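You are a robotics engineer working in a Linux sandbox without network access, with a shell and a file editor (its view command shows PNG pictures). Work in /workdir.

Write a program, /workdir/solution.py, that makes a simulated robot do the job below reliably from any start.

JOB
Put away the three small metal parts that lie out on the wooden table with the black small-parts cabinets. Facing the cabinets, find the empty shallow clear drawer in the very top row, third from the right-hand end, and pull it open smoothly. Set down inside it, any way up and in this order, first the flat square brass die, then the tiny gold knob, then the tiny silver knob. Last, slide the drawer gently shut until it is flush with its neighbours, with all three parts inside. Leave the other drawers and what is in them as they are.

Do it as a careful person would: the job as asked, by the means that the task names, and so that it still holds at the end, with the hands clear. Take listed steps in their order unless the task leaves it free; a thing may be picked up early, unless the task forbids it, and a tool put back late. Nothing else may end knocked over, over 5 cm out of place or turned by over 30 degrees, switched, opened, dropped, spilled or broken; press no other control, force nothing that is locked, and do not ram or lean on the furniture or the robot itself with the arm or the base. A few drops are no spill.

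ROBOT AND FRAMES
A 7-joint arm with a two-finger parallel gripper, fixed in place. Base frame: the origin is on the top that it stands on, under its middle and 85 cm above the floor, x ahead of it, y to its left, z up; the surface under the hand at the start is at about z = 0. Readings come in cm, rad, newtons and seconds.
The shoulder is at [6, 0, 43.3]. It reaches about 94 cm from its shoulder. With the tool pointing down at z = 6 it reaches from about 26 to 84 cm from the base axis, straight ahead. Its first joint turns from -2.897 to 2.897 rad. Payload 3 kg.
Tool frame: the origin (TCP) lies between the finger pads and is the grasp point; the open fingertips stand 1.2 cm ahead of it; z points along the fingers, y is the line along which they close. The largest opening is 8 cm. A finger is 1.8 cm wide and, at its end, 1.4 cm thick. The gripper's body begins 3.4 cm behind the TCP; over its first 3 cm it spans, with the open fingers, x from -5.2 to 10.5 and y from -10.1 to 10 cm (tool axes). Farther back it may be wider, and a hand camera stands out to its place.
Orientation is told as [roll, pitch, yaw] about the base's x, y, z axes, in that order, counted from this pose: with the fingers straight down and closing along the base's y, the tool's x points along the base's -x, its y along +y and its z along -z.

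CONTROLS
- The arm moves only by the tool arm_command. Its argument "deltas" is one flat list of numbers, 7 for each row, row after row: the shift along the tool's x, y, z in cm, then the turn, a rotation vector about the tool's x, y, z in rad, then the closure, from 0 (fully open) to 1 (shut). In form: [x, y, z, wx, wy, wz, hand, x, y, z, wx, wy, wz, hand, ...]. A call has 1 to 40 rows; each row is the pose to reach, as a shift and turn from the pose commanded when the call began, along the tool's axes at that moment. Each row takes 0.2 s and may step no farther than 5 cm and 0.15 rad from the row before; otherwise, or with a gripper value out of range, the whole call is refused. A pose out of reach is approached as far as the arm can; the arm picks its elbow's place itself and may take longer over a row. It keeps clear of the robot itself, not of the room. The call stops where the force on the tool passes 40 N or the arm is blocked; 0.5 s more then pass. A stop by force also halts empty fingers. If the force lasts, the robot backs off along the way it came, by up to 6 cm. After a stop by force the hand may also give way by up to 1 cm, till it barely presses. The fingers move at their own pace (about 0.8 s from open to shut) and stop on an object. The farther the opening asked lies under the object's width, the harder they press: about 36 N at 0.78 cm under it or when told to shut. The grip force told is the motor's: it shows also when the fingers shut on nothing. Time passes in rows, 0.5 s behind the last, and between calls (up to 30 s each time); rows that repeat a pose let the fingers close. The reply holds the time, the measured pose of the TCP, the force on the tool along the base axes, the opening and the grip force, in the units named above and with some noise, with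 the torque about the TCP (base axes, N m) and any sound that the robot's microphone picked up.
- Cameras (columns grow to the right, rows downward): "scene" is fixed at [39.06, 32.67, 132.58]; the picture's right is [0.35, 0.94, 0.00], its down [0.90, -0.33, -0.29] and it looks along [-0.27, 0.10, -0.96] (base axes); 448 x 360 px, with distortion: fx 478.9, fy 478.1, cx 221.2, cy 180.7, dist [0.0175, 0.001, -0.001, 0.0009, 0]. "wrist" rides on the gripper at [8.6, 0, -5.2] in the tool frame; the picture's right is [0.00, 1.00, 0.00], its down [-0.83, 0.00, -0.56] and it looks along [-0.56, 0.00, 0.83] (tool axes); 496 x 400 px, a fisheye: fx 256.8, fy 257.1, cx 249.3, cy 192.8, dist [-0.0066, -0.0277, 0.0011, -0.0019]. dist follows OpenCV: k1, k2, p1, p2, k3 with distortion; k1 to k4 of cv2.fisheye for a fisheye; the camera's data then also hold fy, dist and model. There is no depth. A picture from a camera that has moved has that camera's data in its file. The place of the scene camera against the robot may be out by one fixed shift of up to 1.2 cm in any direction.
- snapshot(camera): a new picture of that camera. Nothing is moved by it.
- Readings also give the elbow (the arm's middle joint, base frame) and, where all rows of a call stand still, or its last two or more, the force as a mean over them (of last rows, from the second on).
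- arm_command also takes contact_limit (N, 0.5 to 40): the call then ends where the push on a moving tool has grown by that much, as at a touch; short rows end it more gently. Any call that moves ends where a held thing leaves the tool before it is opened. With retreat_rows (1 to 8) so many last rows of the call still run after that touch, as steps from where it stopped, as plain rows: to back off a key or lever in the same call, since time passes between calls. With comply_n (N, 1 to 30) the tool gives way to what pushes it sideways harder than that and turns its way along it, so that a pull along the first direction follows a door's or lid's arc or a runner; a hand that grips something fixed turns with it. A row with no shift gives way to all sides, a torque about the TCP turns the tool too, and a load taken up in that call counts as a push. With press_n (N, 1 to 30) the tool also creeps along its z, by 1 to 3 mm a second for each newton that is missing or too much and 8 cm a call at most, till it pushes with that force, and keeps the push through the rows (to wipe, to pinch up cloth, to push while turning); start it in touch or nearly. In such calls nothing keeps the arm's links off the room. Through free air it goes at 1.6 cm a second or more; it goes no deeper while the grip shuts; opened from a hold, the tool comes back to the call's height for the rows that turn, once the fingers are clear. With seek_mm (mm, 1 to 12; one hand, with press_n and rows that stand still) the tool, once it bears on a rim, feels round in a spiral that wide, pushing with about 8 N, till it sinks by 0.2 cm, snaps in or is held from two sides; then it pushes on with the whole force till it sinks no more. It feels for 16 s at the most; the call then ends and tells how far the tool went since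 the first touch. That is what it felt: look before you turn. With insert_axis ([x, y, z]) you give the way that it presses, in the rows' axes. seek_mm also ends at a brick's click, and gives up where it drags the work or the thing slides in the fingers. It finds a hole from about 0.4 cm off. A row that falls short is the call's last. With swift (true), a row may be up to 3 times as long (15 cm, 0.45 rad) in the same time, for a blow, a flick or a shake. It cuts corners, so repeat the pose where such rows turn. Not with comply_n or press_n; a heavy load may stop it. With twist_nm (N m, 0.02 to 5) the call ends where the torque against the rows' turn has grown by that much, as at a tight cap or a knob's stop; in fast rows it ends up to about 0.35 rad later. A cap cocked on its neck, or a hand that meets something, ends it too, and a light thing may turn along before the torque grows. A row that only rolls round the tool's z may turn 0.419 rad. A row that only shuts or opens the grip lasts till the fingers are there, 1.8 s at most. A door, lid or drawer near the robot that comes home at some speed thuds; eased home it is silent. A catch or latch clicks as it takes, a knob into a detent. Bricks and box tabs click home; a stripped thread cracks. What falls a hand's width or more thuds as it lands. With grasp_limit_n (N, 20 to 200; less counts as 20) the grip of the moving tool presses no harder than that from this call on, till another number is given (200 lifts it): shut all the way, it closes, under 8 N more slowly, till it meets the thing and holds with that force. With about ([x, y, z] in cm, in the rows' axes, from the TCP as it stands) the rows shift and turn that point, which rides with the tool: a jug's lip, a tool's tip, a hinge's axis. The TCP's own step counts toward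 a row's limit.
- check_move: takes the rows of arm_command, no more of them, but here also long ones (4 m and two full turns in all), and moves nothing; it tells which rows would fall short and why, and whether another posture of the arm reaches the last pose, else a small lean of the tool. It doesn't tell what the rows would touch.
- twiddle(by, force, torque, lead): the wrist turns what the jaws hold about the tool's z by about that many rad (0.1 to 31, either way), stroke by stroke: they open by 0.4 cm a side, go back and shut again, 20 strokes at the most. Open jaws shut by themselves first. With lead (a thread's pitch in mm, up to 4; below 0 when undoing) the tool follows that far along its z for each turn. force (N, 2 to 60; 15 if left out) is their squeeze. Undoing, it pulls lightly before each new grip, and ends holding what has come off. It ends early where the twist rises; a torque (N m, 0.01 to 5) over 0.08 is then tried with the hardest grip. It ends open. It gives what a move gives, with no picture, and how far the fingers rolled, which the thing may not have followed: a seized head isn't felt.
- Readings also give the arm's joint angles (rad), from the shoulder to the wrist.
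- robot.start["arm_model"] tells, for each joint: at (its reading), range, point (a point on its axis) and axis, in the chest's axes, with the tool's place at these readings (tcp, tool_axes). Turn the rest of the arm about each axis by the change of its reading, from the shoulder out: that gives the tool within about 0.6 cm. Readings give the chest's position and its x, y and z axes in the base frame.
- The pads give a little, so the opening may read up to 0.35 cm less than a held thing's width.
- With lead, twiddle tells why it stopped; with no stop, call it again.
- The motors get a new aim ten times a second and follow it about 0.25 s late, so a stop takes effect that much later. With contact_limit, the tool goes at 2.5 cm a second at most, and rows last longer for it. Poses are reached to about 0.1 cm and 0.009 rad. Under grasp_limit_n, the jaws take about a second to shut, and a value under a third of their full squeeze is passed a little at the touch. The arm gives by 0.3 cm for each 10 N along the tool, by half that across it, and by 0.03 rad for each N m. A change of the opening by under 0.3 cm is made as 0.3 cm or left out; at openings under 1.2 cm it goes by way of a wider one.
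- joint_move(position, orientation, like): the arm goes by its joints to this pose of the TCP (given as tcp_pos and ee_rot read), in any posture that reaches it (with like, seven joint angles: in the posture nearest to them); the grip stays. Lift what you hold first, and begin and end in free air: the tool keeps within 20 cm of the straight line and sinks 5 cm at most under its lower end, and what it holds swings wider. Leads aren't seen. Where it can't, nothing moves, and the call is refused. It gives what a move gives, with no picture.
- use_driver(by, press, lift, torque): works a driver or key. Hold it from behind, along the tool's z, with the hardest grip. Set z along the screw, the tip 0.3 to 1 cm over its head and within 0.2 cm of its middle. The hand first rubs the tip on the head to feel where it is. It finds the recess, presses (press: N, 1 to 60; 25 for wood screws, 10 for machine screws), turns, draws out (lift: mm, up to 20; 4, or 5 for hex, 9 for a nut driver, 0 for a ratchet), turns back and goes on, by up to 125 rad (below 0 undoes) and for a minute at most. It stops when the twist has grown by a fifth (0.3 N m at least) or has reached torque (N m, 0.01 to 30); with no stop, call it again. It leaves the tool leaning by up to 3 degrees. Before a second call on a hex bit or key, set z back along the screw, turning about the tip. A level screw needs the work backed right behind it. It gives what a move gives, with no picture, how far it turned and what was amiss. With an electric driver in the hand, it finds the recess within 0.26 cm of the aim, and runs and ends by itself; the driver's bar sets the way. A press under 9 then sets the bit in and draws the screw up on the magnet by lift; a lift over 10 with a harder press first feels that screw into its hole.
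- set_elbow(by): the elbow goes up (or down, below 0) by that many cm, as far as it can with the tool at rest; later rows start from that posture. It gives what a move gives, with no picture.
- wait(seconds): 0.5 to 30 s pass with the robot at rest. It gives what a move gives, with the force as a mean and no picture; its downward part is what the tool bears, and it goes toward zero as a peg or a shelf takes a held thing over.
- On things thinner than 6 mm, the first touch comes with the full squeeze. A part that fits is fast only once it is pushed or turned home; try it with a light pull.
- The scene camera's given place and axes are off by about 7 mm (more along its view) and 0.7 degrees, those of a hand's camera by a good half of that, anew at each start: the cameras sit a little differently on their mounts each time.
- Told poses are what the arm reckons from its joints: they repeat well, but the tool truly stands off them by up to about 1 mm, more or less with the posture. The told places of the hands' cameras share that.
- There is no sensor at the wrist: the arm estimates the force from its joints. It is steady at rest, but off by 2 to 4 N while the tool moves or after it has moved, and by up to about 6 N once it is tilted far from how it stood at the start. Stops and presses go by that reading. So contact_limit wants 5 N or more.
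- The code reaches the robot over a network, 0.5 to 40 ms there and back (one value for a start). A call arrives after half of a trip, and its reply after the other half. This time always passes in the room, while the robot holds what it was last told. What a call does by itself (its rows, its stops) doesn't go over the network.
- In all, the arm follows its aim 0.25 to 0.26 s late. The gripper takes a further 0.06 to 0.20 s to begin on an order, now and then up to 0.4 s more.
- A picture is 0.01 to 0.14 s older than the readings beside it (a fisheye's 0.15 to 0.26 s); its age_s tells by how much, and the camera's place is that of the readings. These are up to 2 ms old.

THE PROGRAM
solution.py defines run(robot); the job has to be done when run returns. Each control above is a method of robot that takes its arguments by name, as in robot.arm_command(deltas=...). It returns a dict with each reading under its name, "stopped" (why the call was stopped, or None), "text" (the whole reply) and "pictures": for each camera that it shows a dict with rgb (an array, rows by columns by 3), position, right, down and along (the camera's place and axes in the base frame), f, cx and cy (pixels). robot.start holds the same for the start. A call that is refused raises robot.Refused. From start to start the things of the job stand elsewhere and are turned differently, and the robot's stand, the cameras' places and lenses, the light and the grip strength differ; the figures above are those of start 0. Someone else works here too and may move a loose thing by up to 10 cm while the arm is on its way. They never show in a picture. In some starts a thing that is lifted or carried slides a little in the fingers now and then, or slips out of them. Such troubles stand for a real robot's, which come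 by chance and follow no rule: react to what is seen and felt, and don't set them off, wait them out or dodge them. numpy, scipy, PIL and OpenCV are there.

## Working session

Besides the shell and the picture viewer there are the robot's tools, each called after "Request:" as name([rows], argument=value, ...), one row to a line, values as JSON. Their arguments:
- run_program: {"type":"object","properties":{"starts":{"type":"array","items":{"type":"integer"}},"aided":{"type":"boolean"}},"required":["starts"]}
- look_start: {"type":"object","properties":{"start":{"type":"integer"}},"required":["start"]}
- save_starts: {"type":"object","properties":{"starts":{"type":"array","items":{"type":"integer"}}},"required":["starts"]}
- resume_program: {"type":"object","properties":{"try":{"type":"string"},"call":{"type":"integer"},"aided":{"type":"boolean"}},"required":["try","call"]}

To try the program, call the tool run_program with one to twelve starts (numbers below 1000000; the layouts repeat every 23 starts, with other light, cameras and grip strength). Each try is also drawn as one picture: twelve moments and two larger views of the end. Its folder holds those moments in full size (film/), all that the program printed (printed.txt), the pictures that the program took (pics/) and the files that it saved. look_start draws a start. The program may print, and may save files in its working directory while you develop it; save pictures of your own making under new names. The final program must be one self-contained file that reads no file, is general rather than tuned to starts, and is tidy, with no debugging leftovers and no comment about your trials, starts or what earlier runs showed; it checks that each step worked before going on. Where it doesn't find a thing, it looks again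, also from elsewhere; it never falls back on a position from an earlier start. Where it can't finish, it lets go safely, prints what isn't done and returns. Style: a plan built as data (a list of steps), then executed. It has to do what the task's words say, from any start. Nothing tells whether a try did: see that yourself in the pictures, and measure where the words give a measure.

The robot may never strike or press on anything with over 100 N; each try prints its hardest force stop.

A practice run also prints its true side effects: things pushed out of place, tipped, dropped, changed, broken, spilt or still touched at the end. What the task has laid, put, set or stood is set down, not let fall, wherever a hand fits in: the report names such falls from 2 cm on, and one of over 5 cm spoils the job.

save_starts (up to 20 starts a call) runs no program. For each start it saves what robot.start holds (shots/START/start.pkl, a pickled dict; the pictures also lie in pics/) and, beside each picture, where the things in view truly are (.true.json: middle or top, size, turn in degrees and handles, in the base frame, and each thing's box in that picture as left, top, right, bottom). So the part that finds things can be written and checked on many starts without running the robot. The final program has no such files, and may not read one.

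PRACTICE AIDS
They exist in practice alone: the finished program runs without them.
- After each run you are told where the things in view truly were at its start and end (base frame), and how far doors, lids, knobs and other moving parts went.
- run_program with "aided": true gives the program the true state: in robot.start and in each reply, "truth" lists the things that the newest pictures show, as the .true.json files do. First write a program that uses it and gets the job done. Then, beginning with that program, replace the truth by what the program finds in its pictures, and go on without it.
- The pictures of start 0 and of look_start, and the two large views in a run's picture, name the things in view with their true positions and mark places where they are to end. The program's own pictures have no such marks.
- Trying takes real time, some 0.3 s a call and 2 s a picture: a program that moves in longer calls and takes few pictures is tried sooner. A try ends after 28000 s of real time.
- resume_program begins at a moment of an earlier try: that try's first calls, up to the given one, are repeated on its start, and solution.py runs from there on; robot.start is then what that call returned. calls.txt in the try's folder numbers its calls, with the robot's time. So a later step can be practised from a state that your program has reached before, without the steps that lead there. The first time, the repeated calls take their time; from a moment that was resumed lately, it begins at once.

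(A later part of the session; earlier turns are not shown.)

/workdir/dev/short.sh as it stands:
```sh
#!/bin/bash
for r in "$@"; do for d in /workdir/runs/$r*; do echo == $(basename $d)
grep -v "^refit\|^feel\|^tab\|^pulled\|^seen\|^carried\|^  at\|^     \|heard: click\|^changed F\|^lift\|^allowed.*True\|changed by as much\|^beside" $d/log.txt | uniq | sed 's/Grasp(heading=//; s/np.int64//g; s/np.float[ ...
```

Request:
run_program(starts=[306,341,303,5006])

```text
start 306: the program ran to its end; ended at 116 s after 77 calls; force stops 0; side effects: box knob on the floor; picture: runs/053_start306/film.png
truly, at the start (base frame, cm): third top second small parts cabinet drawer middle [30.2, 39.5, 54.9], slid to 0.0 (shut 0.0, open 12.5); brass die middle [37.0, 8.9, 0.6], turned 156.0 degrees; lid knob middle [11.1, -8.1, 1.1], turned 27.0 degrees; lid knob middle [16.1, 4.2, 1.1], turned 61.0 degrees; third top third small parts cabinet drawer middle [39.9, 39.5, 54.9], slid to 0.0 (shut 0.0, open 12.5); third top left small parts cabinet drawer middle [20.5, 39.5, 54.9], slid to 0.0 (shut 0.0, open 12.5); third second second small parts cabinet drawer middle [30.2, 39.5, 47.6], slid to 0.0 (shut 0.0, open 12.5); third top right small parts cabinet drawer middle [49.6, 39.5, 54.9], slid to 0.0 (shut 0.0, open 12.5); third second third small parts cabinet drawer middle [39.9, 39.5, 47.6], slid to 0.0 (shut 0.0, open 12.5); third second left small parts cabinet drawer middle [20.5, 39.5, 47.6], slid to 0.0 (shut 0.0, open 12.5); third second right small parts cabinet drawer middle [49.6, 39.5, 47.6], slid to 0.0 (shut 0.0, open 12.5); third third second small parts cabinet drawer middle [30.2, 39.5, 40.3], slid to 0.0 (shut 0.0, open 12.5); fourth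 top right small parts cabinet drawer middle [4.6, 39.5, 54.9], slid to 0.0 (shut 0.0, open 12.5); third third third small parts cabinet drawer middle [39.9, 39.5, 40.3], slid to 0.0 (shut 0.0, open 12.5); third third left small parts cabinet drawer middle [20.5, 39.5, 40.3], slid to 0.0 (shut 0.0, open 12.5); third third right small parts cabinet drawer middle [49.6, 39.5, 40.3], slid to 0.0 (shut 0.0, open 12.5)
truly, at the end (base frame, cm): third top second small parts cabinet drawer middle [30.2, 39.5, 54.9], slid to 0.0 (shut 0.0, open 12.5); brass die middle [37.0, 8.9, 0.6], turned 156.0 degrees; lid knob middle [16.1, 4.2, 1.1], turned 61.0 degrees; third bottom right small parts cabinet drawer middle [49.6, 39.5, 33.0], slid to 0.0 (shut 0.0, open 12.5); top right small parts cabinet drawer middle [49.6, 39.5, 24.8], slid to 0.0 (shut 0.0, open 12.5); box hinge leaf middle [39.9, 39.0, 23.1], turned to 0.0 degrees (shut 0.0, open 150.0); third bottom third small parts cabinet drawer middle [39.9, 39.5, 33.0], slid to 0.0 (shut 0.0, open 12.5); lid knob middle [39.9, 39.6, 32.4], turned 180.0 degrees; top third small parts cabinet drawer middle [39.9, 39.5, 24.8], slid to 0.0 (shut 0.0, open 12.5); box hinge middle [39.9, 40.0, 23.4], turned 180.0 degrees; third third right small parts cabinet drawer middle [49.6, 39.5, 40.3], slid to 0.0 (shut 0.0, open 12.5); second right small parts cabinet drawer middle [49.6, 39.5, 17.5], slid to 0.0 (shut 0.0, open 12.5); third third third small parts cabinet drawer middle [39.9, 39.5, 40.3], slid to 0.0 (shut 0.0, open 12.5); second third small parts cabinet drawer middle [39.9, 39.5, 17.5], slid to 0.0 (shut 0.0, open 12.5); third bottom second small parts cabinet drawer middle [30.2, 39.5, 33.0], slid to 0.0 (shut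 0.0, open 12.5); top second small parts cabinet drawer middle [30.2, 39.5, 24.8], slid to 0.0 (shut 0.0, open 12.5)
truly, parts that move: third top second small parts cabinet drawer slides from 0 (shut) to 125 (open) mm: 0 at the start, 0 to 0 on the way, 0 at the end; third top third small parts cabinet drawer slides from 0 (shut) to 125 (open) mm: 0 at the start, 0 to 0 on the way, 0 at the end; third top left small parts cabinet drawer slides from 0 (shut) to 125 (open) mm: 0 at the start, 0 to 0 on the way, 0 at the end; third second second small parts cabinet drawer slides from 0 (shut) to 125 (open) mm: 0 at the start, 0 to 0 on the way, 0 at the end; third top right small parts cabinet drawer slides from 0 (shut) to 125 (open) mm: 0 at the start, 0 to 0 on the way, 0 at the end; third second third small parts cabinet drawer slides from 0 (shut) to 125 (open) mm: 0 at the start, 0 to 0 on the way, 0 at the end; third second left small parts cabinet drawer slides from 0 (shut) to 125 (open) mm: 0 at the start, 0 to 0 on the way, 0 at the end; third second right small parts cabinet drawer slides from 0 (shut) to 125 (open) mm: 0 at the start, 0 to 0 on the way, 0 at the end
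Could not make sure that the gold knob is within reach: there is no free place on the table for the gold knob.
The hand could not be freed: there is no free place on the table for the gold knob.
Could not make sure that the gold knob is within reach: the gold knob is nowhere in sight.
The hand could not be freed: there is no free place on the table for the gold knob.
Not done: make sure that the gold knob is within reach; make sure that the silver knob is within reach; pull the drawer open; put the brass die into the drawer; put the gold knob into the drawer; put the silver knob into the drawer; slide the drawer shut.

start 341: the program ran to its end; ended at 168 s after 130 calls; force stops 0; side effects: box knob on the floor; box knob was dropped, not set down; picture: runs/053_start341/film.png
truly, at the start (base frame, cm): third top second small parts cabinet drawer middle [30.2, 39.5, 54.9], slid to 0.0 (shut 0.0, open 12.5); brass die middle [29.0, -1.2, 0.6], turned 9.0 degrees; lid knob middle [31.0, -8.3, 1.1], turned -125.0 degrees; third top left small parts cabinet drawer middle [20.5, 39.5, 54.9], slid to 0.0 (shut 0.0, open 12.5); third top third small parts cabinet drawer middle [39.9, 39.5, 54.9], slid to 0.0 (shut 0.0, open 12.5); third second second small parts cabinet drawer middle [30.2, 39.5, 47.6], slid to 0.0 (shut 0.0, open 12.5); third second left small parts cabinet drawer middle [20.5, 39.5, 47.6], slid to 0.0 (shut 0.0, open 12.5); fourth top right small parts cabinet drawer middle [4.6, 39.5, 54.9], slid to 0.0 (shut 0.0, open 12.5); third top right small parts cabinet drawer middle [49.6, 39.5, 54.9], slid to 0.0 (shut 0.0, open 12.5); third second third small parts cabinet drawer middle [39.9, 39.5, 47.6], slid to 0.0 (shut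 0.0, open 12.5); fourth second right small parts cabinet drawer middle [4.6, 39.5, 47.6], slid to 0.0 (shut 0.0, open 12.5); third third second small parts cabinet drawer middle [30.2, 39.5, 40.3], slid to 0.0 (shut 0.0, open 12.5); third third left small parts cabinet drawer middle [20.5, 39.5, 40.3], slid to 0.0 (shut 0.0, open 12.5); fourth top third small parts cabinet drawer middle [-5.1, 39.5, 54.9], slid to 0.0 (shut 0.0, open 12.5); third second right small parts cabinet drawer middle [49.6, 39.5, 47.6], slid to 0.0 (shut 0.0, open 12.5); third third third small parts cabinet drawer middle [39.9, 39.5, 40.3], slid to 0.0 (shut 0.0, open 12.5)
truly, at the end (base frame, cm): third top second small parts cabinet drawer middle [30.2, 39.5, 54.9], slid to 0.0 (shut 0.0, open 12.5); brass die middle [29.0, -1.2, 0.6], turned 9.0 degrees; lid knob middle [31.0, -8.3, 1.1], turned -125.0 degrees; third bottom right small parts cabinet drawer middle [49.6, 39.5, 33.0], slid to 0.0 (shut 0.0, open 12.5); top right small parts cabinet drawer middle [49.6, 39.5, 24.8], slid to 0.0 (shut 0.0, open 12.5); box hinge leaf middle [39.9, 39.0, 23.1], turned to 0.0 degrees (shut 0.0, open 150.0); third bottom third small parts cabinet drawer middle [39.9, 39.5, 33.0], slid to 0.0 (shut 0.0, open 12.5); lid knob middle [39.9, 39.6, 32.4], turned 180.0 degrees; top third small parts cabinet drawer middle [39.9, 39.5, 24.8], slid to 0.0 (shut 0.0, open 12.5); box hinge middle [39.9, 40.0, 23.4], turned 180.0 degrees; second right small parts cabinet drawer middle [49.6, 39.5, 17.5], slid to 0.0 (shut 0.0, open 12.5); third third third small parts cabinet drawer middle [39.9, 39.5, 40.3], slid to 0.0 (shut 0.0, open 12.5); second third small parts cabinet drawer middle [39.9, 39.5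, 17.5], slid to 0.0 (shut 0.0, open 12.5); third bottom second small parts cabinet drawer middle [30.2, 39.5, 33.0], slid to 0.0 (shut 0.0, open 12.5); top second small parts cabinet drawer middle [30.2, 39.5, 24.8], slid to 0.0 (shut 0.0, open 12.5); third third second small parts cabinet drawer middle [30.2, 39.5, 40.3], slid to 0.0 (shut 0.0, open 12.5)
truly, parts that move: third top second small parts cabinet drawer slides from 0 (shut) to 125 (open) mm: 0 at the start, 0 to 0 on the way, 0 at the end; third top left small parts cabinet drawer slides from 0 (shut) to 125 (open) mm: 0 at the start, 0 to 0 on the way, 0 at the end; third top third small parts cabinet drawer slides from 0 (shut) to 125 (open) mm: 0 at the start, 0 to 0 on the way, 0 at the end; third second second small parts cabinet drawer slides from 0 (shut) to 125 (open) mm: 0 at the start, 0 to 0 on the way, 0 at the end; third second left small parts cabinet drawer slides from 0 (shut) to 125 (open) mm: 0 at the start, 0 to 0 on the way, 0 at the end; fourth top right small parts cabinet drawer slides from 0 (shut) to 125 (open) mm: 0 at the start, 0 to 0 on the way, 0 at the end; third top right small parts cabinet drawer slides from 0 (shut) to 125 (open) mm: 0 at the start, 0 to 0 on the way, 0 at the end; third second third small parts cabinet drawer slides from 0 (shut) to 125 (open) mm: 0 at the start, 0 to 0 on the way, 0 at the end
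Could not make sure that the gold knob is within reach: there is no free place on the table for the gold knob.
The hand could not be freed: there is no free place on the table for the gold knob.
Could not make sure that the gold knob is within reach: the gold knob is nowhere in sight.
The hand could not be freed: there is no free place on the table for the gold knob.
Not done: make sure that the gold knob is within reach; make sure that the silver knob is within reach; pull the drawer open; put the brass die into the drawer; put the gold knob into the drawer; put the silver knob into the drawer; slide the drawer shut.

start 303: the program ran to its end; ended at 215 s after 122 calls; force stops 0; side effects: none; picture: runs/053_start303/film.png
truly, at the start (base frame, cm): third top second small parts cabinet drawer middle [-6.6, 49.2, 54.9], slid to 0.0 (shut 0.0, open 12.5); brass die middle [25.9, 25.3, 0.6], turned -48.0 degrees; lid knob middle [26.3, 41.4, 1.1], turned -50.0 degrees; lid knob middle [29.7, 20.9, 1.1], turned -100.0 degrees; third top left small parts cabinet drawer middle [-13.5, 42.4, 54.9], slid to 0.0 (shut 0.0, open 12.5); fourth top right small parts cabinet drawer middle [-24.7, 31.1, 54.9], slid to 0.0 (shut 0.0, open 12.5); third second left small parts cabinet drawer middle [-13.5, 42.4, 47.6], slid to 0.0 (shut 0.0, open 12.5); third second second small parts cabinet drawer middle [-6.6, 49.2, 47.6], slid to 0.0 (shut 0.0, open 12.5); third top third small parts cabinet drawer middle [0.2, 56.1, 54.9], slid to 0.0 (shut 0.0, open 12.5); fourth second right small parts cabinet drawer middle [-24.7, 31.1, 47.6], slid to 0.0 (shut 0.0, open 12.5); third third left small parts cabinet drawer middle [-13.5, 42.4, 40.3],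 slid to 0.0 (shut 0.0, open 12.5); third second third small parts cabinet drawer middle [0.2, 56.1, 47.6], slid to 0.0 (shut 0.0, open 12.5); third third second small parts cabinet drawer middle [-6.6, 49.2, 40.3], slid to 0.0 (shut 0.0, open 12.5); fourth third right small parts cabinet drawer middle [-24.7, 31.1, 40.3], slid to 0.0 (shut 0.0, open 12.5); third top right small parts cabinet drawer middle [7.1, 63.0, 54.9], slid to 0.0 (shut 0.0, open 12.5); third third third small parts cabinet drawer middle [0.2, 56.1, 40.3], slid to 0.0 (shut 0.0, open 12.5)
truly, at the end (base frame, cm): third top second small parts cabinet drawer middle [-6.6, 49.2, 54.9], slid to -0.0 (shut 0.0, open 12.5); lid knob middle [-3.4, 45.6, 54.3], turned -12.0 degrees; third top third small parts cabinet drawer middle [0.2, 56.1, 54.9], slid to 0.0 (shut 0.0, open 12.5); third top left small parts cabinet drawer middle [-13.5, 42.4, 54.9], slid to 0.0 (shut 0.0, open 12.5); third second second small parts cabinet drawer middle [-6.6, 49.2, 47.6], slid to 0.0 (shut 0.0, open 12.5); third second third small parts cabinet drawer middle [0.2, 56.1, 47.6], slid to 0.0 (shut 0.0, open 12.5); third second left small parts cabinet drawer middle [-13.5, 42.4, 47.6], slid to 0.0 (shut 0.0, open 12.5); third top right small parts cabinet drawer middle [7.1, 63.0, 54.9], slid to 0.0 (shut 0.0, open 12.5); third third second small parts cabinet drawer middle [-6.6, 49.2, 40.3], slid to 0.0 (shut 0.0, open 12.5); third third third small parts cabinet drawer middle [0.2, 56.1, 40.3], slid to 0.0 (shut 0.0, open 12.5); third third left small parts cabinet drawer middle [-13.5, 42.4, 40.3], slid to 0.0 (shut 0.0, open 12.5); third second right small parts cabinet drawer middle [7.1, 63.0, 47.6], slid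 to 0.0 (shut 0.0, open 12.5); fourth top right small parts cabinet drawer middle [-24.7, 31.1, 54.9], slid to 0.0 (shut 0.0, open 12.5); third bottom second small parts cabinet drawer middle [-6.6, 49.2, 33.0], slid to 0.0 (shut 0.0, open 12.5); third third right small parts cabinet drawer middle [7.1, 63.0, 40.3], slid to 0.0 (shut 0.0, open 12.5); fourth second right small parts cabinet drawer middle [-24.7, 31.1, 47.6], slid to 0.0 (shut 0.0, open 12.5)
truly, parts that move: third top second small parts cabinet drawer slides from 0 (shut) to 125 (open) mm: 0 at the start, 0 to 122.3 on the way, -0 at the end; third top left small parts cabinet drawer slides from 0 (shut) to 125 (open) mm: 0 at the start, 0 to 0 on the way, 0 at the end; fourth top right small parts cabinet drawer slides from 0 (shut) to 125 (open) mm: 0 at the start, 0 to 0 on the way, 0 at the end; third second left small parts cabinet drawer slides from 0 (shut) to 125 (open) mm: 0 at the start, 0 to 0 on the way, 0 at the end; third second second small parts cabinet drawer slides from 0 (shut) to 125 (open) mm: 0 at the start, 0 to 0 on the way, 0 at the end; third top third small parts cabinet drawer slides from 0 (shut) to 125 (open) mm: 0 at the start, 0 to 0 on the way, 0 at the end; fourth second right small parts cabinet drawer slides from 0 (shut) to 125 (open) mm: 0 at the start, 0 to 0 on the way, 0 at the end; third third left small parts cabinet drawer slides from 0 (shut) to 125 (open) mm: 0 at the start, 0 to 0 on the way, 0 at the end
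The three parts are in the drawer, and it is shut.

start 5006: the program ran to its end; ended at 220 s after 120 calls; force stops 0; side effects: none; picture: runs/053_start5006/film.png
truly, at the start (base frame, cm): third top second small parts cabinet drawer middle [-3.1, 52.8, 54.9], slid to 0.0 (shut 0.0, open 12.5); brass die middle [30.8, 30.8, 0.6], turned -150.0 degrees; lid knob middle [25.5, 18.2, 1.1], turned -17.0 degrees; lid knob middle [25.4, 38.4, 1.1], turned -61.0 degrees; third top left small parts cabinet drawer middle [-9.9, 45.9, 54.9], slid to 0.0 (shut 0.0, open 12.5); third second left small parts cabinet drawer middle [-9.9, 45.9, 47.6], slid to 0.0 (shut 0.0, open 12.5); third second second small parts cabinet drawer middle [-3.1, 52.8, 47.6], slid to 0.0 (shut 0.0, open 12.5); third top third small parts cabinet drawer middle [3.8, 59.6, 54.9], slid to 0.0 (shut 0.0, open 12.5); third second third small parts cabinet drawer middle [3.8, 59.6, 47.6], slid to 0.0 (shut 0.0, open 12.5); third third left small parts cabinet drawer middle [-9.9, 45.9, 40.3], slid to 0.0 (shut 0.0, open 12.5); third third second small parts cabinet drawer middle [-3.1, 52.8, 40.3], slid to 0.0 (shut 0.0, open 12.5); fourth third right small parts cabinet drawer middle [-21.2, 34.7, 40.3], slid to 0.0 (shut 0.0, open 12.5); third third third small parts cabinet drawer middle [3.8, 59.6, 40.3], slid to 0.0 (shut 0.0, open 12.5); third bottom left small parts cabinet drawer middle [-9.9, 45.9, 33.0], slid to 0.0 (shut 0.0, open 12.5); third bottom second small parts cabinet drawer middle [-3.1, 52.8, 33.0], slid to 0.0 (shut 0.0, open 12.5); fourth bottom right small parts cabinet drawer middle [-21.2, 34.7, 33.0], slid to 0.0 (shut 0.0, open 12.5)
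truly, at the end (base frame, cm): third top second small parts cabinet drawer middle [-3.1, 52.8, 54.9], slid to -0.0 (shut 0.0, open 12.5); third top left small parts cabinet drawer middle [-9.9, 45.9, 54.9], slid to 0.0 (shut 0.0, open 12.5); third top third small parts cabinet drawer middle [3.8, 59.6, 54.9], slid to 0.0 (shut 0.0, open 12.5); third second second small parts cabinet drawer middle [-3.1, 52.8, 47.6], slid to 0.0 (shut 0.0, open 12.5); third second left small parts cabinet drawer middle [-9.9, 45.9, 47.6], slid to 0.0 (shut 0.0, open 12.5); third second third small parts cabinet drawer middle [3.8, 59.6, 47.6], slid to 0.0 (shut 0.0, open 12.5); third top right small parts cabinet drawer middle [10.6, 66.5, 54.9], slid to 0.0 (shut 0.0, open 12.5); third third second small parts cabinet drawer middle [-3.1, 52.8, 40.3], slid to 0.0 (shut 0.0, open 12.5); third third left small parts cabinet drawer middle [-9.9, 45.9, 40.3], slid to 0.0 (shut 0.0, open 12.5); third third third small parts cabinet drawer middle [3.8, 59.6, 40.3], slid to 0.0 (shut 0.0, open 12.5); third second right small parts cabinet drawer middle [10.6, 66.5, 47.6], slid to 0.0 (shut 0.0, open 12.5); fourth top right small parts cabinet drawer middle [-21.2, 34.7, 54.9], slid to 0.0 (shut 0.0, open 12.5); fourth second right small parts cabinet drawer middle [-21.2, 34.7, 47.6], slid to 0.0 (shut 0.0, open 12.5); third third right small parts cabinet drawer middle [10.6, 66.5, 40.3], slid to 0.0 (shut 0.0, open 12.5); third bottom second small parts cabinet drawer middle [-3.1, 52.8, 33.0], slid to 0.0 (shut 0.0, open 12.5); third bottom left small parts cabinet drawer middle [-9.9, 45.9, 33.0], slid to 0.0 (shut 0.0, open 12.5)
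truly, parts that move: third top second small parts cabinet drawer slides from 0 (shut) to 125 (open) mm: 0 at the start, 0 to 122.5 on the way, -0 at the end; third top left small parts cabinet drawer slides from 0 (shut) to 125 (open) mm: 0 at the start, 0 to 0 on the way, 0 at the end; third second left small parts cabinet drawer slides from 0 (shut) to 125 (open) mm: 0 at the start, 0 to 0 on the way, 0 at the end; third second second small parts cabinet drawer slides from 0 (shut) to 125 (open) mm: 0 at the start, 0 to 0 on the way, 0 at the end; third top third small parts cabinet drawer slides from 0 (shut) to 125 (open) mm: 0 at the start, 0 to 0 on the way, 0 at the end; third second third small parts cabinet drawer slides from 0 (shut) to 125 (open) mm: 0 at the start, 0 to 0 on the way, 0 at the end; third third left small parts cabinet drawer slides from 0 (shut) to 125 (open) mm: 0 at the start, 0 to 0 on the way, 0 at the end; third third second small parts cabinet drawer slides from 0 (shut) to 125 (open) mm: 0 at the start, 0 to 0 on the way, 0 at the end
The three parts are in the drawer, and it is shut.
```

```bash
cd /workdir; for s in 306 341 303 5006; do grep -E "^rough|^refit" runs/047_start$s/log.txt | cut -c1-60 | tr '\n' ' '; echo; dev/short.sh 047_start$s | grep -v "^mismatch\|^changed\|^lowered" | cut -c1-130 | head -14; done
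```

```text
== 047_start306*

== 047_start341*

== 047_start303*

== 047_start5006*grep: runs/047_start306/log.txt: No such file or directory
grep: /workdir/runs/047_start306*/log.txt: No such file or directory
grep: runs/047_start341/log.txt: No such file or directory
grep: /workdir/runs/047_start341*/log.txt: No such file or directory
grep: runs/047_start303/log.txt: No such file or directory
grep: /workdir/runs/047_start303*/log.txt: No such file or directory
grep: runs/047_start5006/log.txt: No such file or directory
grep: /workdir/runs/047_start5006*/log.txt: No such file or directory
```

```bash
cd /workdir; ls runs | tail -8 | tr '\n' ' '; grep -c "def way_back" src/h_job.py; grep -c "def inside_table" src/a_head.py; for s in 306 341 303 5006; do grep -E "^rough|^refit" runs/053_start$s/log.txt | cut -c1-32 | tr '\n' ' '; echo; dev/short.sh 053_start$s | grep -v "^mismatch\|^changed\|^lowered\|^rough" | cut -c1-130 | head -9; done; grep -E "^allowed|^grip|^lift" runs/053_start306/log.txt runs/053_start341/log.txt | cut -c1-150; tail -2 runs/053_start306/hops.txt
```

```text
046_start307 046_start308 046_start309 046_start310 053_start303 053_start306 053_start341 053_start5006 1
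1
rough [29.73 32.58 -0.01] rough [29.54 32.49 -0.01] rough [29.96 32.51  0.  ] rough [29.92 32.47  0.  ] rough [29.92 32.45  0.  ] refit [29.97 31.98 -0.  ] [-0.29 
== 053_start306
found 1 'gold' [10.92 -8.31 1.45] None 0.74
close 119.99 tilt=74 rise=0.45 'gold' [10.93 -8.28 1.45] None 0.75
grip 1.43 None
Could not make sure that the gold knob is within reach: there is no free place on the table for the gold knob.
The hand could not be freed: there is no free place on the table for the gold knob.
 ~ 70.0 ['heard: thud thud thud thud']
 ~ 71.9 ['heard: thud']
Could not make sure that the gold knob is within reach: the gold knob is nowhere in sight.
rough [29.68 31.75 -0.  ] rough [29.64 31.8   0.  ] rough [29.93 31.82  0.01] rough [30.13 31.76  6.3 ] rough [30.43 31.83  6.3 ] refit [30.03 32.2   6.28] [ 0.37 
== 053_start341
found 1 'gold' [11.03 -7.97 1.45] None 0.67
close 480.08 tilt=74 rise=0.45 None
found faintly 'gold' [11.1 -8. 1.45] None 0.64
found 1 'gold' [11.09 -7.99 1.45] None 0.73
close 480.08 tilt=74 rise=0.45 'gold' [11.09 -7.99 1.45] None 0.73
allowed 0.79 False
close 480.08 tilt=74 reach=0.7 rise=0.45 'gold' [11.09 -7.99 1.45] None 0.73
grip 1.42 None
rough [-2.54 44.99  0.73] rough [-2.37 44.56  0.76] rough [-1.9  44.62  0.77] rough [-1.71 44.49  0.76] rough [-1.66 44.43  0.77] refit [-1.33 44.12  0.78] [-0.3  refit [-1.32 44.09  0.78] [-0.32 
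== 053_start303
close 313 tilt=33 rise=0 'die' [25.81 25.39 0.6 ] 42 0.88
grip 3.98 None
refused it found no way there; nothing moved
close -93.48 tilt=0 rise=0 'gold' [26.25 41.46 1.45] None 0.83
grip 1.37 None
close -115.91 tilt=18 rise=0 'silver' [29.62 20.93 1.45] None 0.64
grip 1.44 None
The three parts are in the drawer and it is shut.
rough [ 1.25 47.76  0.75] rough [ 1.57 47.44  0.76] rough [ 1.67 47.61  0.78] rough [ 1.78 47.74  0.79] rough [ 1.81 47.49  0.77] refit [ 2.23 47.59  0.79] [ 0.02 refit [ 2.22 47.55  0.78] [-0.05 
== 053_start5006
close 211 tilt=33 rise=0 'die' [30.85 30.89 0.6 ] 30 0.88
grip 3.96 None
refused it found no way there; nothing moved
close -114.51 tilt=18 rise=0 'gold' [25.54 18.17 1.45] None 0.88
grip 1.4 None
close -94.45 tilt=0 rise=0 'silver' [25.44 38.37 1.45] None 0.67
grip 1.36 None
The three parts are in the drawer and it is shut.
runs/053_start306/log.txt:allowed 0.8697942960493439 True
runs/053_start306/log.txt:grip 1.43 None [11.13 -8.74  2.07] [11.17 -8.7   2.04]
runs/053_start306/log.txt:lift 1.43 None
runs/053_start341/log.txt:allowed 0.7972497250071644 False
runs/053_start341/log.txt:allowed 0.9249217672127443 True
runs/053_start341/log.txt:grip 1.42 None [11.4  -8.56  2.07] [11.43 -8.57  2.09]
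runs/053_start341/log.txt:lift 1.42 None
-0.254 0.189 0.6 2.482 0.294 1.527 -0.094 -0.237 0.188 0.583 2.48 0.297 1.527 -0.098
-0.204 0.248 0.472 2.179 0.325 1.372 0.005 -0.243 0.257 0.51 2.176 0.314 1.374 0.016
```

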